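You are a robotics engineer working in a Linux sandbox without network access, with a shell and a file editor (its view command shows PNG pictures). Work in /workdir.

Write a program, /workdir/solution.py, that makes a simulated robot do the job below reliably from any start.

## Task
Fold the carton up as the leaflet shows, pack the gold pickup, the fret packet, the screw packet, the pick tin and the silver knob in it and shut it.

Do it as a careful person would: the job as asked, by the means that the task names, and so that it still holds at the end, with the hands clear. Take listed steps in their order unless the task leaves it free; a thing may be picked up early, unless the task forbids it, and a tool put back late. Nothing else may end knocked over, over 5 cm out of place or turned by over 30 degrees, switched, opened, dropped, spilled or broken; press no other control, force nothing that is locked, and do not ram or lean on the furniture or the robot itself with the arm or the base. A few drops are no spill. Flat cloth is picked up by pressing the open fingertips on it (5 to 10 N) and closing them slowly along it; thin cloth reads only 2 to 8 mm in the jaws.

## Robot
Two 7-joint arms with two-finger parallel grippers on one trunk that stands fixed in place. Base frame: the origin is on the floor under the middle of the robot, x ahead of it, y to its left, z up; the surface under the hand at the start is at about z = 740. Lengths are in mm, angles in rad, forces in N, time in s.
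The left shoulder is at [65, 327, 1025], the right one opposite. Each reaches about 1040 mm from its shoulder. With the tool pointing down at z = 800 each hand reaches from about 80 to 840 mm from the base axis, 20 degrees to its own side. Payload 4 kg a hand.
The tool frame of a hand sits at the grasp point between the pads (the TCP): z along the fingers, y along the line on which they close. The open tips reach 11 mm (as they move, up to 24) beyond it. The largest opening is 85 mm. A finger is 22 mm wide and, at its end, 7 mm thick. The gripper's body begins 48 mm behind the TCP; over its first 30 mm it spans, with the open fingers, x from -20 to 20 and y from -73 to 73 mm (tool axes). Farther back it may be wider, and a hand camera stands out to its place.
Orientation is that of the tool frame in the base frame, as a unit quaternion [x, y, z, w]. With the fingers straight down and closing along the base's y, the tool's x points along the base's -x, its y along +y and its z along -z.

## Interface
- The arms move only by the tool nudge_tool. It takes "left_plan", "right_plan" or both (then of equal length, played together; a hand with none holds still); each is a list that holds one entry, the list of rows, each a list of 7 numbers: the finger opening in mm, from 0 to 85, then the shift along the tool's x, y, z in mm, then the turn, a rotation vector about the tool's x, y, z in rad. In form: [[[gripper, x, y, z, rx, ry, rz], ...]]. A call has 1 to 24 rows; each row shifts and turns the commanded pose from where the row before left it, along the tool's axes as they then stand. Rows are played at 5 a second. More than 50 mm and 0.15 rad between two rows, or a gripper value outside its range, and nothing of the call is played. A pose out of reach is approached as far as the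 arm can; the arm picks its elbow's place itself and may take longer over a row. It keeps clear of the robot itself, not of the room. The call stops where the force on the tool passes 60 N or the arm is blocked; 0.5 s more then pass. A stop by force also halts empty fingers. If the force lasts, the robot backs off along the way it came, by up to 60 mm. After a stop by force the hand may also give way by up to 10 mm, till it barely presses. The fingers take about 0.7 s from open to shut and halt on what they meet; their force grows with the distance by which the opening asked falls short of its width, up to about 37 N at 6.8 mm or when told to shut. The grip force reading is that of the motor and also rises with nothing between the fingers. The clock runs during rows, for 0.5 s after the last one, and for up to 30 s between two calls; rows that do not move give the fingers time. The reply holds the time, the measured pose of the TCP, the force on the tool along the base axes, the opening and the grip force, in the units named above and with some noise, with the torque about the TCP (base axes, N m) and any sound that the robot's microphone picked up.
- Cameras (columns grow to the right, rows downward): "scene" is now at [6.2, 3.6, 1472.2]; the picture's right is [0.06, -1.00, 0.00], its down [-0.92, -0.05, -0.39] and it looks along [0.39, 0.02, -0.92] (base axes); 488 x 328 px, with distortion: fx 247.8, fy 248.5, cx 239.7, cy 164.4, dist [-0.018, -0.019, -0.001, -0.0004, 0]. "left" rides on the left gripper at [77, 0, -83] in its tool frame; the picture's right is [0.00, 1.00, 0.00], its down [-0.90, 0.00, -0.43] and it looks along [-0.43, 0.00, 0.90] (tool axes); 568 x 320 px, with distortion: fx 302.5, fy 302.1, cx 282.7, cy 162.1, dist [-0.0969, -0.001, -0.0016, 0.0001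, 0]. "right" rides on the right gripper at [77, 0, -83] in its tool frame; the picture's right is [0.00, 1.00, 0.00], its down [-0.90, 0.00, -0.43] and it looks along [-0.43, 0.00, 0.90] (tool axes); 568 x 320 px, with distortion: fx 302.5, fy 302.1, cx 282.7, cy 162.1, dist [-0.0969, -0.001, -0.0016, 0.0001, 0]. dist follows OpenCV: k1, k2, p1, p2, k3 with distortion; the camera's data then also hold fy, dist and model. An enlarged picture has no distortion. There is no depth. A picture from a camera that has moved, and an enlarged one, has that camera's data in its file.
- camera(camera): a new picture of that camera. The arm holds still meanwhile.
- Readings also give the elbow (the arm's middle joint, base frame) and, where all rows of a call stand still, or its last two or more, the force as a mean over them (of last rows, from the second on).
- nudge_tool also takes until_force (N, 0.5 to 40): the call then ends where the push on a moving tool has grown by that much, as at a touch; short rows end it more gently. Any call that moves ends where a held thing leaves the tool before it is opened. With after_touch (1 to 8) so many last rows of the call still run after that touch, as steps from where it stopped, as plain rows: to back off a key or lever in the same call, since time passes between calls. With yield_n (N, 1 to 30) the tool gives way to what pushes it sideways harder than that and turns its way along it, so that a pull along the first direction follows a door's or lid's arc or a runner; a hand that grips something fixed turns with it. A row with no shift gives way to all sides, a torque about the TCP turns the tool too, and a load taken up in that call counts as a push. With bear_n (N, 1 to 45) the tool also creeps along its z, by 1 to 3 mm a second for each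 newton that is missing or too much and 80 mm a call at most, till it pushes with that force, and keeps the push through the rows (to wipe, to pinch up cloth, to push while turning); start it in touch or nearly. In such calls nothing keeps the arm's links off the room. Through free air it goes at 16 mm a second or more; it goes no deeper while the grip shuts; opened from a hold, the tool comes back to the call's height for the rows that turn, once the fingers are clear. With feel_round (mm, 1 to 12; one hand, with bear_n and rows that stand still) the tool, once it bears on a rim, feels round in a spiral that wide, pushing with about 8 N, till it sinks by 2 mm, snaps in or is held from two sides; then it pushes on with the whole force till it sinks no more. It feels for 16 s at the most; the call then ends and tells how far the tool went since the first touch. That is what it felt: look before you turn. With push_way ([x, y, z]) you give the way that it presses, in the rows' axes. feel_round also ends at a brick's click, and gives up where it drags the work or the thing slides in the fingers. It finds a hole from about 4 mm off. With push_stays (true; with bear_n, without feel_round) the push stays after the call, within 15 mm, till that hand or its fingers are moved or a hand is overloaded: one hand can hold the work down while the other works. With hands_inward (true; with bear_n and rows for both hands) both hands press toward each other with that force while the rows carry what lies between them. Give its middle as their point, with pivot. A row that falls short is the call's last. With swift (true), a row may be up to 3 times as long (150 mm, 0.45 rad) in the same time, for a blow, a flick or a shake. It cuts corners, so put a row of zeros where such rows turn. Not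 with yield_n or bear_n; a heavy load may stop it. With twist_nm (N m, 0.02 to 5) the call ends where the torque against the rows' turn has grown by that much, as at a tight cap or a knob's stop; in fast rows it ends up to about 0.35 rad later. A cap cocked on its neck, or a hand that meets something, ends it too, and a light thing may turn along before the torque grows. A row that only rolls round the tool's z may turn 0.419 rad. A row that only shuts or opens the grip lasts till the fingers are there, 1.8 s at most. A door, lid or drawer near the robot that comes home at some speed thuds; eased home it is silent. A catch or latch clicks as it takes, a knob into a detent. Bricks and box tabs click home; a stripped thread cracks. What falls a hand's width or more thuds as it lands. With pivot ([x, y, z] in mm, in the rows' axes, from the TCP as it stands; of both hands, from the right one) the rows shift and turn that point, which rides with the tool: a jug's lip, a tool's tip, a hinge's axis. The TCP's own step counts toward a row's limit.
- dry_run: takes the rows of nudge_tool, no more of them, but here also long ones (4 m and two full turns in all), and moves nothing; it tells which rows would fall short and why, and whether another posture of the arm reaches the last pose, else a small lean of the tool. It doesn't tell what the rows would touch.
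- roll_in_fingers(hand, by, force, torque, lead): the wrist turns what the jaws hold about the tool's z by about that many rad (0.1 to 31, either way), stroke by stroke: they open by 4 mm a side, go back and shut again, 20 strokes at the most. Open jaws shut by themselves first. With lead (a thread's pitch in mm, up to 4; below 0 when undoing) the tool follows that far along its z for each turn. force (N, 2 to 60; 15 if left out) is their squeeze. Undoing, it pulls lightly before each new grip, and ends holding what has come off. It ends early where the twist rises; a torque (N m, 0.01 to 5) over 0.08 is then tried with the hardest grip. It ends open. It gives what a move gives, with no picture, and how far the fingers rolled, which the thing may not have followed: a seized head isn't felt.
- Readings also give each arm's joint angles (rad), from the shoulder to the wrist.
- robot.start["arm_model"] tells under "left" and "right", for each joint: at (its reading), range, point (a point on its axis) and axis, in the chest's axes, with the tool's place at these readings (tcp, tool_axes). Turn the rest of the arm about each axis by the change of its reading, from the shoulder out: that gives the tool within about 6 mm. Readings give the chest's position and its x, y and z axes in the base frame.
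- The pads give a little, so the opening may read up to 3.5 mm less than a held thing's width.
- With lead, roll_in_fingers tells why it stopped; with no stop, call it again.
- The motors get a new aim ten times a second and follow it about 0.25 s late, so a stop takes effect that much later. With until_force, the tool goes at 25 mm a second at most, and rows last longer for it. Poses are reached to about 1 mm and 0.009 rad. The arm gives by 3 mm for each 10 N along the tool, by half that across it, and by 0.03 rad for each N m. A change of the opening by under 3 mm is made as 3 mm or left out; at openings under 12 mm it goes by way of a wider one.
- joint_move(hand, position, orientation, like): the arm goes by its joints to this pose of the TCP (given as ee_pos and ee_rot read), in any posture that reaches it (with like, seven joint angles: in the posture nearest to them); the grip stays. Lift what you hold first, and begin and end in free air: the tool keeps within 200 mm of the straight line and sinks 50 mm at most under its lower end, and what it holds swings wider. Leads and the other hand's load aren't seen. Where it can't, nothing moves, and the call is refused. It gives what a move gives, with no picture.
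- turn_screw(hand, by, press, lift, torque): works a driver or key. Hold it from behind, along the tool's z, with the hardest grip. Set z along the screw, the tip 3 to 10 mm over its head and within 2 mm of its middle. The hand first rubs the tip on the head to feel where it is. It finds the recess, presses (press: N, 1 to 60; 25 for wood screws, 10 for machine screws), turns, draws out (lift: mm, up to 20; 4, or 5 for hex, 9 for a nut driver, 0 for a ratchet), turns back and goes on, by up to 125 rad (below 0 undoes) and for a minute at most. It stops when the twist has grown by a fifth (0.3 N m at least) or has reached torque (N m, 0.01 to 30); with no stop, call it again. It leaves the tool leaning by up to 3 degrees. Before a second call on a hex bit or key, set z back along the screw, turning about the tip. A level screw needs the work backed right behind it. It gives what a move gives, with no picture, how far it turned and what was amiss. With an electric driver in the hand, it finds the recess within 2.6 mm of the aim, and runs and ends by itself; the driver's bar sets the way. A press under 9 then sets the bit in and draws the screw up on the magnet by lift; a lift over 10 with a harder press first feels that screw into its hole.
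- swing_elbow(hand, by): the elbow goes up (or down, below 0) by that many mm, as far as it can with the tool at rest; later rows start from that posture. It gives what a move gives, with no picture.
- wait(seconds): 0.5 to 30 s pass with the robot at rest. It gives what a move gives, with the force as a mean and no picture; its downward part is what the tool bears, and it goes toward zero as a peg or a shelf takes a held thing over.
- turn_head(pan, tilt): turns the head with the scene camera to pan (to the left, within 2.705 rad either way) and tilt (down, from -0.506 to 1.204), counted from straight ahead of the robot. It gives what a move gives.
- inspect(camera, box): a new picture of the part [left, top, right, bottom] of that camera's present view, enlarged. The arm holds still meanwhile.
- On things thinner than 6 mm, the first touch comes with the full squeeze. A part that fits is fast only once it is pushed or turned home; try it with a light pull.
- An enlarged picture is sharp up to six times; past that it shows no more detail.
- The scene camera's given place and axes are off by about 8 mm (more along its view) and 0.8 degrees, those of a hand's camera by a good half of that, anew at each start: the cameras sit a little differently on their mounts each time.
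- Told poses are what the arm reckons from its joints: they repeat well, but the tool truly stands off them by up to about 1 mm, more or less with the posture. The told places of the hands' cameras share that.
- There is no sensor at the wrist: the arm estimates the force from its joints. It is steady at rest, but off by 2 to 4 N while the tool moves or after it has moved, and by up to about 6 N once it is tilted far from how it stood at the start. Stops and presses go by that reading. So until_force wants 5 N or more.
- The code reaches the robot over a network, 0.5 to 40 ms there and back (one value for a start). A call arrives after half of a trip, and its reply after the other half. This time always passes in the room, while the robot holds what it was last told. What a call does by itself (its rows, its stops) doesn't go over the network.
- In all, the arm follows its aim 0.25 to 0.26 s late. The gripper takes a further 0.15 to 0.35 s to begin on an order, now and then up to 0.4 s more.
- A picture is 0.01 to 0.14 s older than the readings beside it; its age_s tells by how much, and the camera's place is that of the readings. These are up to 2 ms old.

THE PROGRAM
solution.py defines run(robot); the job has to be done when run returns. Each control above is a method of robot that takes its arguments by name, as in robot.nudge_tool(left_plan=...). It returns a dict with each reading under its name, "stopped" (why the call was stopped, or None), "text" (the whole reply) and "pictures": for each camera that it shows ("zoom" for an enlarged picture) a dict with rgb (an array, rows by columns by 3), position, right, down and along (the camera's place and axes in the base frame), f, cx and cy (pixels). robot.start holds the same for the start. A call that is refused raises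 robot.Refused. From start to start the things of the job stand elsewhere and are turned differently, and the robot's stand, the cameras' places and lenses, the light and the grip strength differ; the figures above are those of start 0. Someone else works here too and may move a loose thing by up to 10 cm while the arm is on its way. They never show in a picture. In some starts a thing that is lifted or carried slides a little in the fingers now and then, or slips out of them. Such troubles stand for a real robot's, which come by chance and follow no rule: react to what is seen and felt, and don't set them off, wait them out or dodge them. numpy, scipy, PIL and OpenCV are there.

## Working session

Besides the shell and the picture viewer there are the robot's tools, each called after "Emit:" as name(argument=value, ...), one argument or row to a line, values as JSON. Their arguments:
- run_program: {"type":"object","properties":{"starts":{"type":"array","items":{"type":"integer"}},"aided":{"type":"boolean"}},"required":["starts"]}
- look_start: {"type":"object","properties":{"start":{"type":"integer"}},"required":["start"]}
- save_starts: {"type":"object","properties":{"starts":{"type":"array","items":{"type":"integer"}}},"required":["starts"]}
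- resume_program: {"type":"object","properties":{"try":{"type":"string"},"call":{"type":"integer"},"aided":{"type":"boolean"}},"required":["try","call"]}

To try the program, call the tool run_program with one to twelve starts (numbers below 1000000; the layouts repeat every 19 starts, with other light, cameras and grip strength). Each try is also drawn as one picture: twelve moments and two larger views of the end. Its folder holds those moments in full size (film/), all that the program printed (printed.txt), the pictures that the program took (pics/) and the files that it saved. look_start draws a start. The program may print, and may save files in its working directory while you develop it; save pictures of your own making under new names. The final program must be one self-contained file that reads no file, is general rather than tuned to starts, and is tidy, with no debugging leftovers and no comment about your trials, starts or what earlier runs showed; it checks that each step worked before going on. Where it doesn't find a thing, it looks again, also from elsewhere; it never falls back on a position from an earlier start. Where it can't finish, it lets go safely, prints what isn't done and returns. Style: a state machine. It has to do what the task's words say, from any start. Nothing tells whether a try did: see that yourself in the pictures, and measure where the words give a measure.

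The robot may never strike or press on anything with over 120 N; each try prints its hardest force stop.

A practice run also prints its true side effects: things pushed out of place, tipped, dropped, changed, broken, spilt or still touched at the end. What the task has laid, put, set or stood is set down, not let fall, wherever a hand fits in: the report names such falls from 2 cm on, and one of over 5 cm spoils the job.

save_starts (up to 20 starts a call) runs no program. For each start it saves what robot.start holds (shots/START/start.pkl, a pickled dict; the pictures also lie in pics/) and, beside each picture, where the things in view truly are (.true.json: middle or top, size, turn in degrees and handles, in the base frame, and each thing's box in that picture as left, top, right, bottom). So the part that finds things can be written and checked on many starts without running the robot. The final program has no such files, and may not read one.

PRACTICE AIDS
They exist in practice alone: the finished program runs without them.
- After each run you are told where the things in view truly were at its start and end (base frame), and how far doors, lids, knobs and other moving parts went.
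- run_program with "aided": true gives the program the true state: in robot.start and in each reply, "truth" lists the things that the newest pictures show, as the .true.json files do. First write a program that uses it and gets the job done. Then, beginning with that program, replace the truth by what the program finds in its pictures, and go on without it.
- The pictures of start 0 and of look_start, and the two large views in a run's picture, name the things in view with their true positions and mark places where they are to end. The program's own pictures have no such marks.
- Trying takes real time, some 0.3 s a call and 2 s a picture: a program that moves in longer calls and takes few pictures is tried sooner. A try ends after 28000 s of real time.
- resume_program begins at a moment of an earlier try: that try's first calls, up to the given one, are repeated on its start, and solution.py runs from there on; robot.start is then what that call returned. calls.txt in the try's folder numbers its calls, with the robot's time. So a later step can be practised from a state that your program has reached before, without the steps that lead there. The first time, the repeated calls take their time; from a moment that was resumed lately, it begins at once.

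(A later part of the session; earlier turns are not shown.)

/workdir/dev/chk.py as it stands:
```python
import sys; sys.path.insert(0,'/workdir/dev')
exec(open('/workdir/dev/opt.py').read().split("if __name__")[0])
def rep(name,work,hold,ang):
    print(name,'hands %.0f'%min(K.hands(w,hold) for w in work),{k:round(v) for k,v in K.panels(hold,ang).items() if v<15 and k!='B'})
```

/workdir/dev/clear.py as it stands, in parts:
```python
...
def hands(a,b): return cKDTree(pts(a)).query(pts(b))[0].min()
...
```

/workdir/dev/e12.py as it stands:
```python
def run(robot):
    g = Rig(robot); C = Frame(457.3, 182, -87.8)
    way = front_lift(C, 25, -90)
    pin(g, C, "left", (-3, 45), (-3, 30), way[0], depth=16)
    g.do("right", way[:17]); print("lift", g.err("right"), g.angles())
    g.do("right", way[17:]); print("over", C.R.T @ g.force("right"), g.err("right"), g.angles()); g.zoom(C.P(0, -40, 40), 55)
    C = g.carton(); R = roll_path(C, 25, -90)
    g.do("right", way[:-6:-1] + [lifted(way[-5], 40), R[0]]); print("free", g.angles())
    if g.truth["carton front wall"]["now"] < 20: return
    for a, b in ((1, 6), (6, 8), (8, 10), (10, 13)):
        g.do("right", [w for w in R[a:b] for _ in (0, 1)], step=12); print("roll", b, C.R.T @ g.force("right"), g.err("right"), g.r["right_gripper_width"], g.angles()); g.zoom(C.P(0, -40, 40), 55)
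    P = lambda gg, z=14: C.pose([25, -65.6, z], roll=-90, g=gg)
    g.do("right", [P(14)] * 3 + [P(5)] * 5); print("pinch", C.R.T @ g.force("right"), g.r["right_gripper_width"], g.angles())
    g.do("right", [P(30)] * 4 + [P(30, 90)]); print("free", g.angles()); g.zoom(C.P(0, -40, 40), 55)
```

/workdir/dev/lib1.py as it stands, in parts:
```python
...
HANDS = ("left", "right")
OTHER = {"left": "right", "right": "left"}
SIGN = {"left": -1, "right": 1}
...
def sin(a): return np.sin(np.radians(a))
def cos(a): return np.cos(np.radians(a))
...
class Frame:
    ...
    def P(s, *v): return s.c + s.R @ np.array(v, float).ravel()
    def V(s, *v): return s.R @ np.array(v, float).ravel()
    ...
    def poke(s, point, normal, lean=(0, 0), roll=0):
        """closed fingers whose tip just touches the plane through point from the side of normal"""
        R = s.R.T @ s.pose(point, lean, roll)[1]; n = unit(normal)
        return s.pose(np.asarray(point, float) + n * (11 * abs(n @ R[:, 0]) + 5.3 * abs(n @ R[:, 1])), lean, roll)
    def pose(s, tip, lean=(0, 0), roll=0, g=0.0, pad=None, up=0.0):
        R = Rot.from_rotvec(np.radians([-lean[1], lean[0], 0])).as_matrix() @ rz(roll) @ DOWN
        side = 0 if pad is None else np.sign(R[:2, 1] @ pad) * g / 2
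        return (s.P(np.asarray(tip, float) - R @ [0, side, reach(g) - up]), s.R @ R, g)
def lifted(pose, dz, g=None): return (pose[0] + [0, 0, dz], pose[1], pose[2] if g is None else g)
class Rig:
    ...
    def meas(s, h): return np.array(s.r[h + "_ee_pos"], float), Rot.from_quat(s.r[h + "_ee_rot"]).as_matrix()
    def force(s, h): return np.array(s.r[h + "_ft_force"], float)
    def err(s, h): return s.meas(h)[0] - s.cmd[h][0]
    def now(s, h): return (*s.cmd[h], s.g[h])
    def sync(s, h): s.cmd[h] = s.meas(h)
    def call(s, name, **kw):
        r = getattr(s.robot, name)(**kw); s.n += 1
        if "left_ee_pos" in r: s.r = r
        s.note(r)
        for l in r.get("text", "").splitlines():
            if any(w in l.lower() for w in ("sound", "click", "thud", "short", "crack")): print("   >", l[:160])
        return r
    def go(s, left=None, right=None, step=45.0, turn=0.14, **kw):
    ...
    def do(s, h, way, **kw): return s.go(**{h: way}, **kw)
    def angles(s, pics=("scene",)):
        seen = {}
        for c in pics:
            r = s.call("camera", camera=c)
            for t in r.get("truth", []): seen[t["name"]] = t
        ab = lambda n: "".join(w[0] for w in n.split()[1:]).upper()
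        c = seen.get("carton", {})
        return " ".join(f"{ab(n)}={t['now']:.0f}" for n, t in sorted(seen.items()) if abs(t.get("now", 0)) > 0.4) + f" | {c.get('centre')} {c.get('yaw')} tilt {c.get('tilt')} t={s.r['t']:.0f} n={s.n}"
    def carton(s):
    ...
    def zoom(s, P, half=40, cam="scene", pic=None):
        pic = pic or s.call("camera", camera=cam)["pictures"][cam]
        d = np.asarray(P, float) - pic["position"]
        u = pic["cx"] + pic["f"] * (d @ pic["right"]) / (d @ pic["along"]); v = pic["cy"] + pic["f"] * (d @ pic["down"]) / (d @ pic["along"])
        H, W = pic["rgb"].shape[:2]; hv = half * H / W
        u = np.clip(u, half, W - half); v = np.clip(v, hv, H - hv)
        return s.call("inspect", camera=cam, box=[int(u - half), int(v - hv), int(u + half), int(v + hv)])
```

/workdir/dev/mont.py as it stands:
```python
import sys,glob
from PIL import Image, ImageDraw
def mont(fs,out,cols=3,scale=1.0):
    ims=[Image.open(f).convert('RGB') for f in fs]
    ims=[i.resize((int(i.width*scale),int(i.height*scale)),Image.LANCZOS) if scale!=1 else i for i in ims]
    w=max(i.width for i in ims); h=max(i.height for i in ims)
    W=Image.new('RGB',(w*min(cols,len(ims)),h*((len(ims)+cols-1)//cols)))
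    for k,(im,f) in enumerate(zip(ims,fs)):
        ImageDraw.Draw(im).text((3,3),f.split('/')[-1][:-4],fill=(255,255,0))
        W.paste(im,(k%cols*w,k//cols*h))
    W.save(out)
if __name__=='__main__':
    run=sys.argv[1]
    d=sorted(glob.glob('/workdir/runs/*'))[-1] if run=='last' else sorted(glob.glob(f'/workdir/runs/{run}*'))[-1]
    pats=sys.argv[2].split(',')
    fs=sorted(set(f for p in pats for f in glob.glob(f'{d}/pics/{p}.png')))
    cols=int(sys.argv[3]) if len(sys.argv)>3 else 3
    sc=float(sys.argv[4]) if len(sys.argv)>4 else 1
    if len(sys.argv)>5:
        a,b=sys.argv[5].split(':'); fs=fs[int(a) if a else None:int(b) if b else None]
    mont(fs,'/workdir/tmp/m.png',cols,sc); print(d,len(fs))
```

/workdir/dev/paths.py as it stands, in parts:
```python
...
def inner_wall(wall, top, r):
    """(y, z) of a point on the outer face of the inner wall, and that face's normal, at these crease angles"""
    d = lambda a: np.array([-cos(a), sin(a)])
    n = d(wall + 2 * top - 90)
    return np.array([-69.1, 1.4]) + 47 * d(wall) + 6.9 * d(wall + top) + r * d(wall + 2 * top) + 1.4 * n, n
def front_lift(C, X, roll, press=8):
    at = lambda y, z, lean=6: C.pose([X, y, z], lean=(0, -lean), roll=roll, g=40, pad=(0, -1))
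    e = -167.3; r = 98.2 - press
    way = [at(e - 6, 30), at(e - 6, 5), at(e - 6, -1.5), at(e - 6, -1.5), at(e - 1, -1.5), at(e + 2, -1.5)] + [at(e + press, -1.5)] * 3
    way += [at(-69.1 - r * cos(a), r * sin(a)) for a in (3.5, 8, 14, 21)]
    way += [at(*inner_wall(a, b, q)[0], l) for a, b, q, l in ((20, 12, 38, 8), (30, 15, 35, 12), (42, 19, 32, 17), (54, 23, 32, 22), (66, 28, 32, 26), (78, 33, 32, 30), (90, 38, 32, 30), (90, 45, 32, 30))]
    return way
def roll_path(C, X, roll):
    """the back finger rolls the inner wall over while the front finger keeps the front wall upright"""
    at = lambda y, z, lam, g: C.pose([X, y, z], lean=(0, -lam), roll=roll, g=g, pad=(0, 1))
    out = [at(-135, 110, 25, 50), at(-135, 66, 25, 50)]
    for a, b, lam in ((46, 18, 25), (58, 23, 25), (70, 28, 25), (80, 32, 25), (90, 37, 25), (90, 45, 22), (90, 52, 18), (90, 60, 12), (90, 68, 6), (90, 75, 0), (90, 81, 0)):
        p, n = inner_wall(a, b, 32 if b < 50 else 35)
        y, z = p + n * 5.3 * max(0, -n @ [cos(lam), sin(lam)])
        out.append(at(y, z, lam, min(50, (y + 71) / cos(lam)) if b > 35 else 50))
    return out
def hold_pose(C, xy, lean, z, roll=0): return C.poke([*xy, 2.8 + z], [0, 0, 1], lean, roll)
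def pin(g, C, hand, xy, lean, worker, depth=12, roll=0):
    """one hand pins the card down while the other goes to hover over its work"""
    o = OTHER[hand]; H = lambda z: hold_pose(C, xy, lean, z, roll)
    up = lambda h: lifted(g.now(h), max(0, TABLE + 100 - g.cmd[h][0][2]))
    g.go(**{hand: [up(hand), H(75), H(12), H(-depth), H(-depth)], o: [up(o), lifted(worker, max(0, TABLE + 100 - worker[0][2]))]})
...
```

```bash
cd /workdir; cat > dev/e13.py <<'EOF'
def run(robot):
    g = Rig(robot); C = Frame(457.3, 182, -87.8)
    e = -167.3; X = 0
    at = lambda y, z, lean=6, gg=40: C.pose([X, y, z], lean=(0, -lean), roll=-90, g=gg, pad=(0, -1))
    pin(g, C, "left", (-3, 45), (-3, 30), at(e - 6, 30), depth=16)
    short = lambda: " ".join(w for w in g.angles().split() if w[:2] in ("FW", "WT", "IW") or w[0] in "[" or w[-1] == "]")
    print(C.R.T @ g.force("left"), short()); C = g.carton()
    for X, pause, press in ((25, 1, 8), (5, 0, 8), (25, 0, 8), (55, 0, 5), (55, 1, 5), (5, 0, 11)):
        r = 98.2 - press; d = -3 if X > 40 else 0
        pre = [at(e - 6 + d, 30), at(e - 6 + d, 5), at(e - 6 + d, -1.5), at(e - 6 + d, -1.5), at(e - 1 + d, -1.5), at(e + 2 + d, -1.5)] + [at(e + press, -1.5)] * 3
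        if pause:
            g.do("right", pre); pre = []
            print("pre", C.R.T @ g.force("right"), C.R.T @ g.err("right"), short())
        g.do("right", pre + [at(-69.1 - r * cos(a), r * sin(a)) for a in (3.5, 8, 14, 21)])
        print("  up", X, pause, press, C.R.T @ g.force("right"), C.R.T @ g.err("right"), short())
        g.do("right", [at(e - 15, 35), at(e - 15, 70), at(e + 10, 70), at(e + 10, 0), at(e + 10, 0), at(e + 10, 30)], step=25)
        C = g.carton()
EOF
cat dev/lib1.py dev/paths.py dev/e13.py > solution.py
```

```text
(no output)
```

Emit:
resume_program(
  try="runs/019_start14",
  call=45,
  aided=true,
)

```text
start 14: the program ran to its end; ended at 147 s after 31 calls; force stops 0; side effects: spares is still touched; picture: runs/023_start14/film.png
truly, at the start (base frame, mm): carton middle [511.0, 166.0, 741.0], turned -82.0 degrees; gold pickup middle [638.0, -194.0, 751.0], turned -97.0 degrees; carton inside top [512.0, 167.0, 743.0], turned -82.0 degrees; fret packet middle [576.0, -67.0, 749.0], turned 77.0 degrees; screw packet middle [324.0, -63.0, 750.0], turned -50.0 degrees; pick tin middle [418.0, -87.0, 748.0], turned 30.0 degrees; silver knob middle [441.0, -157.0, 750.0], turned 164.0 degrees; carton left side middle [492.0, 290.0, 741.0], turned to 0.0 degrees (shut 90.0, open 0.0); carton front wall middle [419.0, 153.0, 741.0], turned to -0.0 degrees (shut 90.0, open 0.0); carton back wall middle [602.0, 180.0, 741.0], turned to -0.0 degrees (shut 90.0, open 0.0); carton wall top middle [392.0, 149.0, 741.0], turned to -0.0 degrees (shut 90.0, open 0.0); carton left front ear middle [399.0, 276.0, 741.0], turned to -0.0 degrees (shut 90.0, open 0.0); carton left back ear middle [584.0, 303.0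, 741.0], turned to 0.0 degrees (shut 90.0, open 0.0); carton inner wall middle [366.0, 145.0, 741.0], turned to 0.0 degrees (shut 90.0, open 0.0); carton right side middle [529.0, 43.0, 741.0], turned to 0.0 degrees (shut 90.0, open 0.0); carton lid middle [689.0, 193.0, 741.0], turned to -0.0 degrees (shut 90.0, open 0.0)
truly, at the end (base frame, mm): carton middle [462.0, 179.0, 741.0], turned -86.0 degrees; gold pickup middle [638.0, -194.0, 751.0], turned -97.0 degrees; carton inside top [464.0, 179.0, 743.0], turned -86.0 degrees; fret packet middle [576.0, -67.0, 749.0], turned 77.0 degrees; screw packet middle [324.0, -63.0, 750.0], turned -50.0 degrees; pick tin middle [418.0, -87.0, 748.0], turned 30.0 degrees; silver knob middle [441.0, -157.0, 750.0], turned 164.0 degrees; carton back wall middle [555.0, 186.0, 742.0], turned to 0.4 degrees (shut 90.0, open 0.0); carton inner wall middle [317.0, 170.0, 742.0], turned to 0.1 degrees (shut 90.0, open 0.0); carton wall top middle [343.0, 171.0, 742.0], turned to -0.1 degrees (shut 90.0, open 0.0); carton front wall middle [370.0, 173.0, 742.0], turned to -0.0 degrees (shut 90.0, open 0.0); carton left back ear middle [533.0, 265.0, 768.0], turned to 67.0 degrees (shut 90.0, open 0.0); carton right back ear middle [539.0, 105.0, 768.0], turned to 76.6 degrees (shut 90.0, open 0.0); carton right front ear middle [397.0, 98.0, 769.0], turned to 79.4 degrees (shut 90.0, open 0.0); carton left front ear middle [383.0, 252.0, 769.0], turned to 71.6 degrees (shut 90.0, open 0.0); carton left side middle [455.0, 284.0, 765.0], turned to 81.7 degrees (shut 90.0, open 0.0)
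truly, parts that move: carton left side turns from 90 (shut) to 0 (open) degrees: 0 at the start, 0 to 81.7 on the way, 81.7 at the end; carton front wall turns from 90 (shut) to 0 (open) degrees: -0 at the start, -0 to 10.3 on the way, -0 at the end; carton back wall turns from 90 (shut) to 0 (open) degrees: -0 at the start, -0 to 0.4 on the way, 0.4 at the end; carton wall top turns from 90 (shut) to 0 (open) degrees: -0 at the start, -0.1 to 11.6 on the way, -0.1 at the end; carton left front ear turns from 90 (shut) to 0 (open) degrees: -0 at the start, -0 to 71.8 on the way, 71.6 at the end; carton left back ear turns from 90 (shut) to 0 (open) degrees: 0 at the start, 0 to 67.1 on the way, 67 at the end; carton inner wall turns from 90 (shut) to 0 (open) degrees: 0 at the start, 0 to 11 on the way, 0.1 at the end; carton right side turns from 90 (shut) to 0 (open) degrees: 0 at the start, 0 to 81.3 on the way, 81.3 at the end
[-3.8 -7.  29.5] [457.0, 741.0]
pre [ 0.1 -8.3  5.2] [-0.9 -7.1  1.9] [457.0, 741.0]
  up 25 1 8 [ 1.7 -5.9 -0.7] [ 0.8 -5.9 -2.1] FW=10 IW=7 WT=8 [459.0, 741.0]
  up 5 0 8 [ 1.7 -8.1  0.5] [-1.2 -6.6 -1.4] FW=10 IW=8 WT=9 [460.0, 741.0]
  up 25 0 8 [ 1.7 -8.9  2.3] [ 0.2 -6.8 -2. ] FW=9 IW=9 WT=10 [460.0, 741.0]
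  up 55 0 5 [ 1.1 -7.2  0.2] [ 0.4 -5.6 -2. ] FW=9 IW=9 WT=9 [461.0, 741.0]
pre [  1.1 -11.1   5.2] [-1.  -6.8  1.5] [461.0, 741.0]
  up 55 1 5 [ 1.6 -8.5  1.2] [ 0.3 -5.7 -1.5] FW=9 IW=9 WT=10 [462.0, 741.0]
  up 5 0 11 [  0.1 -11.2   1.7] [-1.2 -8.5 -1.4] FW=7 IW=11 WT=12 [462.0, 741.0]
```

```bash
cd /workdir; python3 - <<'EOF'
s=open('dev/e12.py').read()
s=s.replace('front_lift(C, 25, -90)','front_lift(C, 20, -90, 11)').replace('roll_path(C, 25','roll_path(C, 20').replace('[25, -65.6','[20, -65.6')
s=s.replace('''    g.do("right", way[:17]); print("lift", g.err("right"), g.angles())''','''    H = g.now("left")
    g.go(right=way[:9], left=[H] * 5 + [(H[0] + C.V(0, -8, 0), H[1], 0)]); print("pre", C.R.T @ g.err("right"), C.R.T @ g.force("left"))
    g.do("right", way[9:13]); print("up", C.R.T @ g.err("right"))
    g.go(right=way[13:17], left=[H]); print("lift", g.err("right"), g.angles())''')
open('dev/e12.py','w').write(s)
EOF
cat dev/lib1.py dev/paths.py dev/e12.py > solution.py
```

```text
(no output)
```

Emit:
resume_program(
  try="runs/019_start14",
  call=45,
  aided=true,
)

```text
start 14: the program ran to its end; ended at 120 s after 12 calls; force stops 0; side effects: spares is still touched; picture: runs/024_start14/film.png
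truly, at the start (base frame, mm): carton middle [511.0, 166.0, 741.0], turned -82.0 degrees; gold pickup middle [638.0, -194.0, 751.0], turned -97.0 degrees; carton inside top [512.0, 167.0, 743.0], turned -82.0 degrees; fret packet middle [576.0, -67.0, 749.0], turned 77.0 degrees; screw packet middle [324.0, -63.0, 750.0], turned -50.0 degrees; pick tin middle [418.0, -87.0, 748.0], turned 30.0 degrees; silver knob middle [441.0, -157.0, 750.0], turned 164.0 degrees; carton left side middle [492.0, 290.0, 741.0], turned to 0.0 degrees (shut 90.0, open 0.0); carton front wall middle [419.0, 153.0, 741.0], turned to -0.0 degrees (shut 90.0, open 0.0); carton back wall middle [602.0, 180.0, 741.0], turned to -0.0 degrees (shut 90.0, open 0.0); carton wall top middle [392.0, 149.0, 741.0], turned to -0.0 degrees (shut 90.0, open 0.0); carton left front ear middle [399.0, 276.0, 741.0], turned to -0.0 degrees (shut 90.0, open 0.0); carton left back ear middle [584.0, 303.0, 741.0], turned to 0.0 degrees (shut 90.0, open 0.0); carton inner wall middle [366.0, 145.0, 741.0], turned to 0.0 degrees (shut 90.0, open 0.0); carton right side middle [529.0, 43.0, 741.0], turned to 0.0 degrees (shut 90.0, open 0.0); carton lid middle [689.0, 193.0, 741.0], turned to -0.0 degrees (shut 90.0, open 0.0)
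truly, at the end (base frame, mm): carton middle [458.0, 181.0, 741.0], turned -88.0 degrees; carton inside top [460.0, 181.0, 743.0], turned -88.0 degrees; fret packet middle [576.0, -67.0, 749.0], turned 77.0 degrees; screw packet middle [324.0, -63.0, 750.0], turned -50.0 degrees; pick tin middle [418.0, -87.0, 748.0], turned 30.0 degrees; silver knob middle [441.0, -157.0, 750.0], turned 164.0 degrees; carton back wall middle [551.0, 185.0, 741.0], turned to 0.3 degrees (shut 90.0, open 0.0); carton left back ear middle [530.0, 265.0, 768.0], turned to 67.1 degrees (shut 90.0, open 0.0); carton right back ear middle [533.0, 105.0, 768.0], turned to 76.7 degrees (shut 90.0, open 0.0); carton left side middle [453.0, 286.0, 765.0], turned to 81.7 degrees (shut 90.0, open 0.0); carton inner wall middle [312.0, 175.0, 742.0], turned to -0.8 degrees (shut 90.0, open 0.0); carton right side middle [462.0, 76.0, 765.0], turned to 81.3 degrees (shut 90.0, open 0.0); carton wall top middle [338.0, 176.0, 742.0], turned to -0.8 degrees (shut 90.0, open 0.0); carton lid middle [638.0, 189.0, 742.0], turned to -0.3 degrees (shut 90.0, open 0.0); carton front wall middle [365.0, 177.0, 742.0], turned to 1.0 degrees (shut 90.0, open 0.0); carton right front ear middle [390.0, 102.0, 769.0], turned to 79.5 degrees (shut 90.0, open 0.0)
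truly, parts that move: carton left side turns from 90 (shut) to 0 (open) degrees: 0 at the start, 0 to 81.7 on the way, 81.7 at the end; carton front wall turns from 90 (shut) to 0 (open) degrees: -0 at the start, -0 to 7.1 on the way, 1 at the end; carton back wall turns from 90 (shut) to 0 (open) degrees: -0 at the start, -0 to 0.3 on the way, 0.3 at the end; carton wall top turns from 90 (shut) to 0 (open) degrees: -0 at the start, -0.8 to 11.7 on the way, -0.8 at the end; carton left front ear turns from 90 (shut) to 0 (open) degrees: -0 at the start, -0 to 71.8 on the way, 71.6 at the end; carton left back ear turns from 90 (shut) to 0 (open) degrees: 0 at the start, 0 to 67.1 on the way, 67.1 at the end; carton inner wall turns from 90 (shut) to 0 (open) degrees: 0 at the start, -0.8 to 11 on the way, -0.8 at the end; carton right side turns from 90 (shut) to 0 (open) degrees: 0 at the start, 0 to 81.3 on the way, 81.3 at the end
pre [-1.1 -9.9  1.6] [-2.3  7.1 26.6]
up [-1.2 -9.1 -1.1]
lift [ 0.3 -0.1  0.4] FW=1 IW=-1 LBE=67 LS=82 RBE=77 RFE=80 RS=81 WT=-1 | [458.0, 181.0, 741.0] -88.0 tilt 0 t=116 n=5
over [-0.7 -1.9  0.3] [-0.7 -0.2 -1. ] FW=1 LBE=67 LFE=72 LS=82 RBE=77 RFE=80 RS=81 WT=-1 | [458.0, 181.0, 741.0] -88.0 tilt 0 t=117 n=7
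free FW=1 IW=-1 LBE=67 LS=82 RBE=77 RS=81 WT=-1 | [458.0, 181.0, 741.0] -88.0 tilt 0 t=120 n=12
```

```bash
cd /workdir; python3 - <<'EOF'
s=open('dev/paths.py').read()
a=s.index('def front_lift'); b=s.index('def roll_path')
s=s[:a]+'''def front_flick(C, X, roll, press=11):
    at = lambda y, z, lean=6: C.pose([X, y, z], lean=(0, -lean), roll=roll, g=40, pad=(0, -1))
    e = -167.3; r = 98.2 - press
    pre = [at(e - 6, 30), at(e - 6, 5), at(e - 6, -1.5), at(e - 6, -1.5), at(e - 1, -1.5), at(e + 2, -1.5)] + [at(e + press, -1.5)] * 2
    return pre, [at(-69.1 - (r - d) * cos(a), (r + 3 - d) * sin(a)) for a, d in ((10, 0), (26, 2), (43, 5), (60, 8))]
def front_lift(C, X, roll):
    at = lambda y, z, lean: C.pose([X, y, z], lean=(0, -lean), roll=roll, g=40, pad=(0, -1))
    way = [at(-135, 100, 15), at(-180, 70, 20), at(-180, 4, 20), at(-156, 4, 20)]
    return way + [at(*inner_wall(a, b, q)[0], l) for a, b, q, l in ((10, 5, 32, 20), (20, 10, 32, 20), (30, 14, 32, 20), (42, 19, 32, 20), (54, 23, 32, 22), (66, 28, 32, 26), (78, 33, 32, 30), (90, 38, 32, 30), (90, 45, 32, 30))]
'''+s[b:]
open('dev/paths.py','w').write(s)
s=open('dev/e12.py').read()
a=s.index('    way = front_lift'); b=s.index('    C = g.carton(); R =')
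s=s[:a]+'''    pre, up = front_flick(C, 20, -90); way = front_lift(C, 20, -90)
    pin(g, C, "left", (-3, 45), (-3, 30), pre[0], depth=16)
    H = g.now("left")
    g.go(right=pre, left=[H] * 5 + [(H[0] + C.V(0, -8, 0), H[1], 0)]); print("pre", C.R.T @ g.err("right"), C.R.T @ g.force("left"))
    g.do("right", up); print("up", C.R.T @ g.err("right"), g.angles())
    g.go(right=way[:3], left=[H]); print("set", g.angles())
    g.do("right", way[3:7], step=20); print("lift", C.R.T @ g.err("right"), g.angles())
    g.do("right", way[7:]); print("over", C.R.T @ g.force("right"), g.err("right"), g.angles()); g.zoom(C.P(0, -40, 40), 55)
'''+s[b:]
open('dev/e12.py','w').write(s)
EOF
cat dev/lib1.py dev/paths.py dev/e12.py > solution.py
```

```text
(no output)
```

Emit:
resume_program(
  try="runs/019_start14",
  call=45,
  aided=true,
)

```text
start 14: the program ran to its end; ended at 137 s after 37 calls; force stops 0; side effects: spares is still touched; picture: runs/025_start14/film.png
truly, at the start (base frame, mm): carton middle [511.0, 166.0, 741.0], turned -82.0 degrees; gold pickup middle [638.0, -194.0, 751.0], turned -97.0 degrees; carton inside top [512.0, 167.0, 743.0], turned -82.0 degrees; fret packet middle [576.0, -67.0, 749.0], turned 77.0 degrees; screw packet middle [324.0, -63.0, 750.0], turned -50.0 degrees; pick tin middle [418.0, -87.0, 748.0], turned 30.0 degrees; silver knob middle [441.0, -157.0, 750.0], turned 164.0 degrees; carton left side middle [492.0, 290.0, 741.0], turned to 0.0 degrees (shut 90.0, open 0.0); carton front wall middle [419.0, 153.0, 741.0], turned to -0.0 degrees (shut 90.0, open 0.0); carton back wall middle [602.0, 180.0, 741.0], turned to -0.0 degrees (shut 90.0, open 0.0); carton wall top middle [392.0, 149.0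, 741.0], turned to -0.0 degrees (shut 90.0, open 0.0); carton left front ear middle [399.0, 276.0, 741.0], turned to -0.0 degrees (shut 90.0, open 0.0); carton left back ear middle [584.0, 303.0, 741.0], turned to 0.0 degrees (shut 90.0, open 0.0); carton inner wall middle [366.0, 145.0, 741.0], turned to 0.0 degrees (shut 90.0, open 0.0); carton right side middle [529.0, 43.0, 741.0], turned to 0.0 degrees (shut 90.0, open 0.0); carton lid middle [689.0, 193.0, 741.0], turned to -0.0 degrees (shut 90.0, open 0.0)
truly, at the end (base frame, mm): carton middle [459.0, 181.0, 741.0], turned -88.0 degrees; gold pickup middle [638.0, -194.0, 751.0], turned -97.0 degrees; carton inside top [461.0, 181.0, 743.0], turned -88.0 degrees; fret packet middle [576.0, -67.0, 749.0], turned 77.0 degrees; screw packet middle [324.0, -63.0, 750.0], turned -50.0 degrees; pick tin middle [418.0, -87.0, 748.0], turned 30.0 degrees; silver knob middle [441.0, -157.0, 750.0], turned 164.0 degrees; carton back wall middle [552.0, 185.0, 741.0], turned to 0.3 degrees (shut 90.0, open 0.0); carton wall top middle [393.0, 178.0, 790.0], turned to 70.6 degrees (shut 90.0, open 0.0); carton left back ear middle [532.0, 262.0, 766.0], turned to 67.0 degrees (shut 90.0, open 0.0); carton right back ear middle [534.0, 108.0, 765.0], turned to 76.7 degrees (shut 90.0, open 0.0); carton inner wall middle [397.0, 178.0, 768.0], turned to 108.1 degrees (shut 90.0, open 0.0); carton front wall middle [390.0, 178.0, 765.0], turned to 89.8 degrees (shut 90.0, open 0.0); carton right front ear middle [396.0, 106.0, 766.0], turned to 89.6 degrees (shut 90.0, open 0.0); carton left side middle [455.0, 283.0, 765.0], turned to 88.4 degrees (shut 90.0, open 0.0); carton right side middle [463.0, 79.0, 765.0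], turned to 88.6 degrees (shut 90.0, open 0.0)
truly, parts that move: carton left side turns from 90 (shut) to 0 (open) degrees: 0 at the start, 0 to 88.4 on the way, 88.4 at the end; carton front wall turns from 90 (shut) to 0 (open) degrees: -0 at the start, -0 to 95.2 on the way, 89.8 at the end; carton back wall turns from 90 (shut) to 0 (open) degrees: -0 at the start, -0 to 0.3 on the way, 0.3 at the end; carton wall top turns from 90 (shut) to 0 (open) degrees: -0 at the start, -0 to 81.9 on the way, 70.6 at the end; carton left front ear turns from 90 (shut) to 0 (open) degrees: -0 at the start, -0 to 114.8 on the way, 89.6 at the end; carton left back ear turns from 90 (shut) to 0 (open) degrees: 0 at the start, 0 to 67.1 on the way, 67 at the end; carton inner wall turns from 90 (shut) to 0 (open) degrees: 0 at the start, 0 to 109.7 on the way, 108.1 at the end; carton right side turns from 90 (shut) to 0 (open) degrees: 0 at the start, 0 to 88.6 on the way, 88.6 at the end
pre [ -0.7 -10.    1.7] [-1.   7.1 26.6]
up [ 0.1  0.3 -1. ] IW=3 LBE=67 LFE=72 LS=82 RBE=77 RFE=80 WT=8 | [457.0, 182.0, 741.0] -88.0 tilt 0 t=114 n=4
set IW=3 LBE=67 LS=82 RBE=77 RFE=80 RS=81 | [457.0, 181.0, 741.0] -88.0 tilt 0 t=116 n=6
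lift [-0.  -1.9 -1.1] FW=21 IW=16 LBE=67 LFE=72 LS=82 RBE=77 RFE=80 RS=81 | [458.0, 181.0, 741.0] -88.0 tilt 0 t=118 n=8
over [ 2.2 -7.6  9.9] [-3.8  1.   5.5] FW=95 IW=18 LBE=67 LS=77 RBE=77 RFE=126 RS=79 WT=49 | [458.0, 181.0, 741.0] -88.0 tilt 0 t=119 n=10
free FW=47 IW=6 LBE=67 LS=77 RBE=77 RS=79 WT=22 | [459.0, 181.0, 741.0] -88.0 tilt 0 t=122 n=15
roll 6 [-2.8 -3.   1. ] [-0.2 -0.1  0.5] 50.1 FW=90 IW=10 LBE=67 LFE=96 LS=76 RBE=77 RFE=94 WT=33 | [459.0, 181.0, 741.0] -88.0 tilt 0 t=126 n=17
roll 8 [ 1.5 -1.9  9. ] [ 1.9 -0.2  5.8] 40.9 FW=93 IW=21 LBE=67 LFE=109 RBE=77 RFE=109 RS=80 WT=51 | [459.0, 181.0, 741.0] -88.0 tilt 0 t=128 n=21
roll 10 [ 4.6 -5.5 19. ] [-1.4  0.1 12.9] 34.4 FW=91 IW=61 LBE=67 LFE=106 RBE=77 RFE=106 RS=86 WT=42 | [459.0, 181.0, 741.0] -88.0 tilt 0 t=130 n=25
roll 13 [ 1.2 -0.6  1.3] [-0.  -0.6  0.6] 19.9 FW=89 IW=80 LBE=67 LFE=90 RBE=77 RFE=90 RS=89 WT=82 | [459.0, 181.0, 741.0] -88.0 tilt 0 t=132 n=29
pinch [ 2.  -0.5  6. ] 9.2 FW=90 IW=110 LBE=67 LFE=90 RBE=77 RFE=90 RS=89 WT=70 | [459.0, 181.0, 741.0] -88.0 tilt 0 t=135 n=33
free FW=90 IW=108 LBE=67 LS=88 RBE=77 RFE=90 RS=89 WT=71 | [459.0, 181.0, 741.0] -88.0 tilt 0 t=137 n=35
```

```bash
cd /workdir; python3 dev/mont.py 025 '*zoom' 3 0.9; tail -12 runs/025_start14/calls.txt | tr '\n' ';'
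```

```text
/workdir/runs/025_start14 6
71 129.6 s camera;72 129.6 s inspect;73 131.8 s nudge_tool;74 131.8 s camera;75 131.9 s camera;76 131.9 s inspect;77 134.6 s nudge_tool;78 134.6 s camera;79 137.1 s nudge_tool;80 137.2 s camera;81 137.2 s camera;82 137.2 s inspect;
```

View /workdir/tmp/m.png

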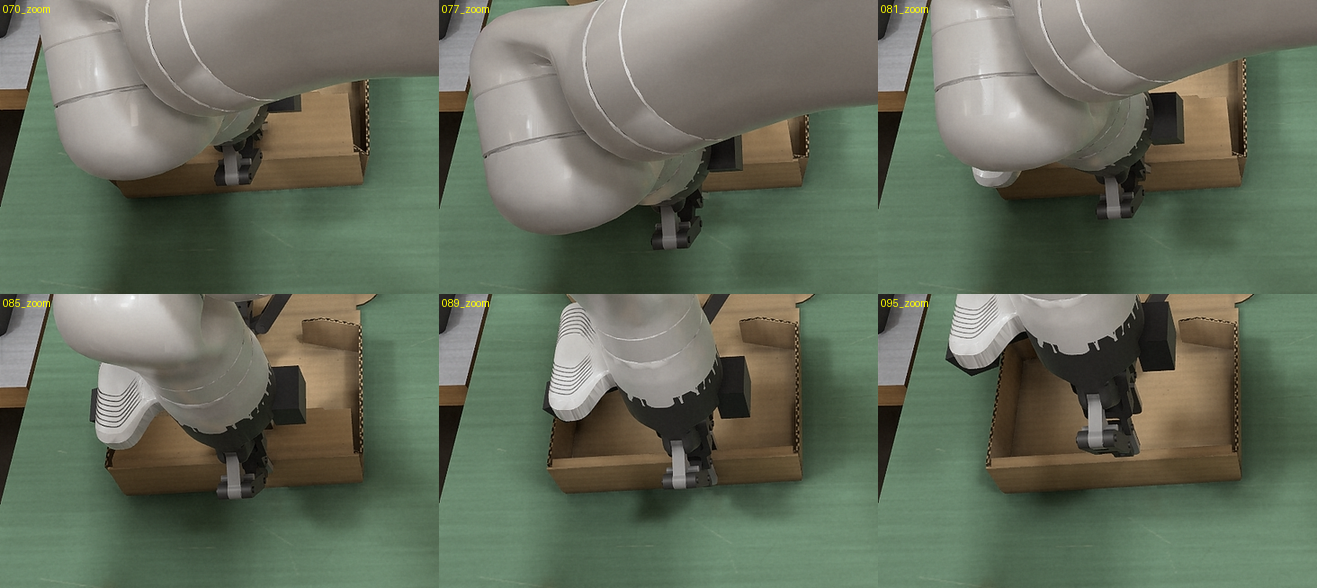

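```bash
cd /workdir; cat >> dev/paths.py <<'EOF'
def edge_paths(C, hinge, out, w, end, roll=0, press=10.0, g=36, leans=(18, 30)):
    """preload, flick and fold waypoints for a single flat panel, worked with the pad of one open finger"""
    h, u = np.array(hinge, float), np.array(out, float)
    at = lambda d, z, lean=6.5: C.pose([*(h + d * u), z], lean=lean * u, roll=roll, g=g, pad=u)
    r, q = w - press, w - 10
    pre = [at(w + 6, 30), at(w + 6, 5), at(w + 6, -1.5), at(w + 6, -1.5), at(w + 1, -1.5), at(w - 2, -1.5)] + [at(r, -1.5)] * 2
    flick = [at(r * cos(a), (r + 4) * sin(a)) for a in (17, 36, 56)]
    under = [at(r * cos(56), w + 12, 10), at(w + 10, w + 5, leans[0]), at(w + 10, 4, leans[0]), at(q, 4, leans[0])]
    arc = lambda a: at(q * cos(a) + 1.4 * sin(a), 1.4 + q * sin(a) - 1.4 * cos(a), np.interp(a, [40, 100], leans))
    return pre, flick, under, arc
def crease(g, C, hand, hinge, out, w, end, hold, xy, lean, roll=0, leans=(18, 30), extra=0):
    o = OTHER[hand]
    pre, flick, under, arc = edge_paths(C, hinge, out, w, end, roll, leans=leans)
    pin(g, C, o, xy, lean, pre[0], depth=16); H = g.now(o)
    g.go(**{hand: pre, o: [H] * 5 + [(H[0] + C.V(*out, 0) * 5, H[1], 0)]}); e1 = C.R.T @ g.err(hand)
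    g.do(hand, flick); e2 = C.R.T @ g.err(hand)
    g.do(hand, under[:2]); print("flick", e1, e2, g.angles())
    A = np.linspace(20, end, 11)
    g.do(hand, under[2:] + [arc(a) for a in A] + [lifted(arc(end), -extra)] * 2); print("fold", C.R.T @ g.force(hand), C.R.T @ g.err(hand), g.angles())
    if hold: g.call("wait", seconds=hold)
    g.do(hand, [arc(a) for a in (end - 20, 130, 110, 90, 75)] + [lifted(arc(75), 60)]); print("free", g.angles())
EOF
cat > dev/e14.py <<'EOF'
def run(robot):
    g = Rig(robot); C = Frame(459, 181, -87.8)
    p, R = g.meas("left")
    g.go(left=[(p + [0, 0, 10], R, 0), (p + [0, 0, 90], R, 0)]); g.sync("left")
    g.go(left=[C.pose([-200, 50, 200])])
    P = lambda z, gg=0, y=-64, F=C: F.pose([0, y, z], roll=-90, g=gg)
    g.do("right", [P(80), P(60), P(60)])
    for z in (46, 42, 38):
        r = g.do("right", [P(z)] * 2); print(z, g.force("right"), g.angles())
    print([l for l in r["text"].splitlines() if ":" not in l[:25]])
    D = Frame(380, 180, -90)
    g.do("right", [P(70), P(70, 40), P(70, 40), P(25, 40, -65.6), P(25, 5, -65.6), P(25, 5, -65.6), P(25, 5, -65.6), P(25, 5, -65.6)])
    g.do("right", [P(25, 5, -65.6, D)], step=15); g.do("right", [P(25, 40, -65.6, D)] * 3 + [P(90, 40, -65.6, D)])
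    C = g.carton(); print(g.angles())
    crease(g, C, "left", (-45, 244.3), (0, 1), 39.2, 178, 8, (30, 150), (18, -20), roll=90, leans=(14, 22), extra=2)
    C = g.carton()
    crease(g, C, "left", (-97.2, 195), (-1, 0), 39.1, 178, 0, (5, 165), (25, -6), extra=2)
    C = g.carton()
    crease(g, C, "right", (97.2, 195), (1, 0), 39.1, 165, 5, (-5, 165), (-25, -6))
    g.go(**{h: [lifted(g.now(h), 80), C.pose([SIGN[h] * 220, 100, 170])] for h in HANDS})
    print(g.angles()); g.zoom(C.P(0, 80, 20), 70)
EOF
cat dev/lib1.py dev/paths.py dev/e14.py > solution.py
python3 - <<'EOF'
exec(open('/workdir/dev/chk.py').read())
e={'RS':90,'LS':90,'LFE':90,'LBE':70,'RFE':90,'RBE':70,'FW':90,'WT':90,'IW':90}
a=edge_paths(C,(-45,244.3),(0,1),39.2,178,90,leans=(14,22)); rep('flap',a[1]+a[2]+[a[3](x) for x in (90,140,178)],hold_pose(C,(30,150),(18,-20),0),e)
e['LF']=105;e['RLW']=100
a=edge_paths(C,(-97.2,195),(-1,0),39.1,178); rep('wing',a[1]+a[2]+[a[3](x) for x in (90,140,178)],hold_pose(C,(5,165),(25,-6),0),e)
print([round(K.hands(w,hold_pose(C,(5,165),(25,-6),0))) for w in a[1]+a[2]+[a[3](x) for x in (90,140,178)]])
EOF
```

```text
flap hands 42 {'L': 0}
wing hands 26 {'L': 0}
[39, 34, 28, 43, 86, 80, 60, 53, 33, 26]
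```

Emit:
resume_program(
  try="runs/025_start14",
  call=80,
  aided=true,
)

```text
start 14: the program ran to its end; ended at 207 s after 49 calls; force stops 0; side effects: none; picture: runs/026_start14/film.png
truly, at the start (base frame, mm): carton middle [511.0, 166.0, 741.0], turned -82.0 degrees; gold pickup middle [638.0, -194.0, 751.0], turned -97.0 degrees; carton inside top [512.0, 167.0, 743.0], turned -82.0 degrees; fret packet middle [576.0, -67.0, 749.0], turned 77.0 degrees; screw packet middle [324.0, -63.0, 750.0], turned -50.0 degrees; pick tin middle [418.0, -87.0, 748.0], turned 30.0 degrees; silver knob middle [441.0, -157.0, 750.0], turned 164.0 degrees; carton left side middle [492.0, 290.0, 741.0], turned to 0.0 degrees (shut 90.0, open 0.0); carton front wall middle [419.0, 153.0, 741.0], turned to -0.0 degrees (shut 90.0, open 0.0); carton back wall middle [602.0, 180.0, 741.0], turned to -0.0 degrees (shut 90.0, open 0.0); carton wall top middle [392.0, 149.0, 741.0], turned to -0.0 degrees (shut 90.0, open 0.0); carton left front ear middle [399.0, 276.0, 741.0], turned to -0.0 degrees (shut 90.0, open 0.0); carton left back ear middle [584.0, 303.0, 741.0], turned to 0.0 degrees (shut 90.0, open 0.0); carton inner wall middle [366.0, 145.0, 741.0], turned to 0.0 degrees (shut 90.0, open 0.0); carton right side middle [529.0, 43.0, 741.0], turned to 0.0 degrees (shut 90.0, open 0.0); carton lid middle [689.0, 193.0, 741.0], turned to -0.0 degrees (shut 90.0, open 0.0)
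truly, at the end (base frame, mm): carton middle [383.0, 181.0, 742.0], turned -88.0 degrees; gold pickup middle [638.0, -194.0, 751.0], turned -97.0 degrees; carton inside top [385.0, 181.0, 743.0], turned -88.0 degrees; fret packet middle [576.0, -67.0, 749.0], turned 77.0 degrees; screw packet middle [324.0, -63.0, 750.0], turned -50.0 degrees; pick tin middle [418.0, -87.0, 748.0], turned 30.0 degrees; silver knob middle [441.0, -157.0, 750.0], turned 164.0 degrees; carton right back ear middle [457.0, 107.0, 766.0], turned to 76.6 degrees (shut 90.0, open 0.0); carton left back ear middle [457.0, 261.0, 766.0], turned to 67.0 degrees (shut 90.0, open 0.0); carton right side middle [386.0, 79.0, 765.0], turned to 88.8 degrees (shut 90.0, open 0.0); carton right lid wing middle [569.0, 92.0, 759.0], turned to 97.2 degrees (shut 90.0, open 0.0); carton left lid wing middle [563.0, 284.0, 759.0], turned to 89.9 degrees (shut 90.0, open 0.0); carton left side middle [380.0, 283.0, 765.0], turned to 88.7 degrees (shut 90.0, open 0.0); carton right front ear middle [320.0, 106.0, 766.0], turned to 89.6 degrees (shut 90.0, open 0.0); carton left front ear middle [315.0, 252.0, 766.0], turned to 89.6 degrees (shut 90.0, open 0.0); carton back wall middle [476.0, 184.0, 742.0], turned to -0.1 degrees (shut 90.0, open 0.0)
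truly, parts that move: carton left side turns from 90 (shut) to 0 (open) degrees: 0 at the start, 0 to 88.8 on the way, 88.7 at the end; carton front wall turns from 90 (shut) to 0 (open) degrees: -0 at the start, -0 to 95.2 on the way, 89.5 at the end; carton back wall turns from 90 (shut) to 0 (open) degrees: -0 at the start, -0.2 to 0.3 on the way, -0.1 at the end; carton wall top turns from 90 (shut) to 0 (open) degrees: -0 at the start, -0 to 81.9 on the way, 79 at the end; carton left front ear turns from 90 (shut) to 0 (open) degrees: -0 at the start, -0 to 109.1 on the way, 89.6 at the end; carton left back ear turns from 90 (shut) to 0 (open) degrees: 0 at the start, 0 to 67.1 on the way, 67 at the end; carton inner wall turns from 90 (shut) to 0 (open) degrees: 0 at the start, 0 to 109.7 on the way, 108.1 at the end; carton right side turns from 90 (shut) to 0 (open) degrees: 0 at the start, 0 to 88.8 on the way, 88.8 at the end
46 [ 0.1 -3.4  7.2] FW=90 LBE=67 LFE=90 LS=89 RBE=77 RFE=90 RS=89 WT=77 | [459.0, 181.0, 741.0] -88.0 tilt 0 t=142 n=5
   > heard: click, click
42 [-1.  -5.3 12.2] FW=90 LBE=67 LFE=90 LS=89 RBE=77 RFE=90 RS=89 WT=81 | [459.0, 181.0, 741.0] -88.0 tilt 0 t=143 n=7
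38 [-1.2 -4.9 18.4] FW=91 LBE=67 LFE=91 LS=89 RBE=77 RFE=91 RS=89 WT=81 | [459.0, 181.0, 741.0] -88.0 tilt 0 t=144 n=9
["right joints allow a turn about the tool's z of: [4.189, -2.967]"]
FW=90 LBE=67 LFE=90 LS=89 RBE=77 RFE=90 RS=89 WT=79 | [381.0, 180.0, 742.0] -90.0 tilt 0 t=150 n=14
flick [-2.4  6.7  2.8] [ 0.7 -1.1  0.5] LBE=67 LS=89 LF=19 RBE=77 RS=89 | [382.0, 181.0, 742.0] -88.0 tilt 0 t=158 n=19
fold [ 1.6 -0.2  4.2] [1.4 0.  4.2] LBE=67 LS=89 LF=172 RBE=77 RS=89 | [382.0, 181.0, 742.0] -88.0 tilt 0 t=162 n=21
free LBE=67 LS=89 LF=103 RBE=77 RS=89 | [382.0, 181.0, 742.0] -88.0 tilt 0 t=173 n=24
flick [-8.1 -0.1  0.7] [-5.8 -0.2  2.3] LBE=67 LLW=23 LS=89 LF=103 RBE=77 RS=89 | [384.0, 183.0, 742.0] -88.0 tilt 0 t=182 n=30
fold [-4.7 -1.9  6.7] [-1.4 -0.3  4.9] LBE=67 LLW=172 LS=89 LF=103 RBE=77 RS=89 | [384.0, 184.0, 742.0] -88.0 tilt 0 t=185 n=32
free LBE=67 LLW=90 LS=89 LF=103 RBE=77 RS=89 | [384.0, 184.0, 742.0] -88.0 tilt 0 t=187 n=34
flick [8.4 1.3 1.9] [8.2 2.2 1.6] LBE=67 LLW=90 LS=89 LF=103 RBE=77 RLW=20 RS=89 | [384.0, 182.0, 742.0] -88.0 tilt 0 t=194 n=40
fold [4.4 1.8 1.8] [0.9 0.6 1.5] LBE=67 LLW=90 LS=89 LF=103 RBE=77 RLW=165 RS=89 | [384.0, 182.0, 742.0] -88.0 tilt 0 t=197 n=42
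free LBE=67 LLW=90 LS=89 LF=103 RBE=77 RLW=97 RS=89 | [384.0, 182.0, 742.0] -88.0 tilt 0 t=205 n=45
LBE=67 LFE=90 LLW=90 LS=89 RBE=77 RFE=90 RLW=97 RS=89 | [383.0, 181.0, 742.0] -88.0 tilt 0 t=207 n=47
```

```bash
cd /workdir; tail -5 runs/026_start14/calls.txt | tr '\n' ';'; cat >> dev/paths.py <<'EOF'
def lid_point(b, c, r):
    """a point on the outer face of the lid and that face's normal, at these crease angles"""
    d = lambda a: np.array([0, cos(a), sin(a)])
    n = d(b + c - 90)
    return np.array([0, 69.1, 1.4]) + 47 * d(b) + r * d(b + c) + 1.4 * n, n
def lid_push(C, X, b, c, r, lean=(0, 0), sink=0):
    p, n = lid_point(b, c, r)
    if b + c < 90 - lean[1]:
        q = lid_point(b, c, 128.2)[0]; p = q - (128.2 - r) * np.array([0, sin(lean[1]), cos(lean[1])]); n = np.array([0, cos(lean[1]), -sin(lean[1])])
    return C.poke(p + [X, 0, 0] - sink * n, n, lean)
EOF
cat > dev/e15.py <<'EOF'
def run(robot):
    g = Rig(robot); C = g.carton()
    def flap(b, gg, up=0):
        p = lid_point(b * 0.8, b * 0.2, 128.2)[0] + (14 + up) * np.array([0, cos(b + 103), sin(b + 103)])
        return C.pose(p + [-30, 0, 1], lean=(0, -13 - b), roll=90, g=gg)
    pin(g, C, "right", (25, -15), (12, -12), flap(0, 30, 50), depth=10)
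    g.do("left", [flap(0, 30, 40), flap(0, 30), flap(0, 30)] + [flap(0, 0)] * 3 + [flap(b, 0) for b in (8, 16, 24, 32)]); print("pinch", g.angles())
    g.do("left", [flap(32, 40)] * 3 + [flap(32, 40, 60)]); print("free", g.angles())
    L = lambda b, c, r=108, lean=(0, 8), sink=0: lid_push(C, -25, b, c, r, lean, sink)
    s = L(5, 1); s = (s[0] + C.V(0, 15, 0), s[1], 0)
    g.do("left", [lifted(s, 150), lifted(s, 12), lifted(L(8, 2), 6)] + [L(b, c) for b, c in ((14, 6), (22, 10), (30, 14), (40, 18), (50, 22), (60, 29))], step=30)
    print("up", C.R.T @ g.force("left"), g.angles())
    g.do("left", [L(75, 42)]); print("up", g.angles())
    g.do("left", [L(b, c) for b, c in ((60, 29), (50, 22), (40, 18), (28, 12))]); print("free", g.angles())
    T = lambda z: C.poke([65, -66, z], [0, 0, 1], (28, -14))
    g.do("right", [lifted(g.now("right"), 100), T(90), T(58), T(42), T(42)]); print("hold", C.R.T @ g.force("right"))
    for seq in (((40, 18), (50, 22), (65, 33)), ((78, 45),), ((90, 58),), ((90, 68),), ((90, 76),), ((90, 83),), ((90, 90),)):
        g.do("left", [L(b, c, 108, (-8, np.interp(c, [30, 70], [8, 0]))) for b, c in seq], step=15); print(seq[-1], C.R.T @ g.force("left"), g.angles())
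    g.do("left", [L(90, 90, 108, (-8, 0), 4)] * 2); print("press", C.R.T @ g.force("left"), g.angles())
    g.do("left", [L(90, 90, 108, (-8, 0), -15)] * 2); print("eased", C.R.T @ g.force("left"), g.angles())
    g.go(**{h: [lifted(g.now(h), 120), C.pose([SIGN[h] * 220, 0, 220])] for h in HANDS})
    print(g.angles()); g.zoom(C.P(0, 0, 40), 60)
EOF
cat dev/lib1.py dev/paths.py dev/e15.py > solution.py
```

```text
125 204.7 s camera;126 206.9 s nudge_tool;127 206.9 s camera;128 206.9 s camera;129 207.0 s inspect;
```

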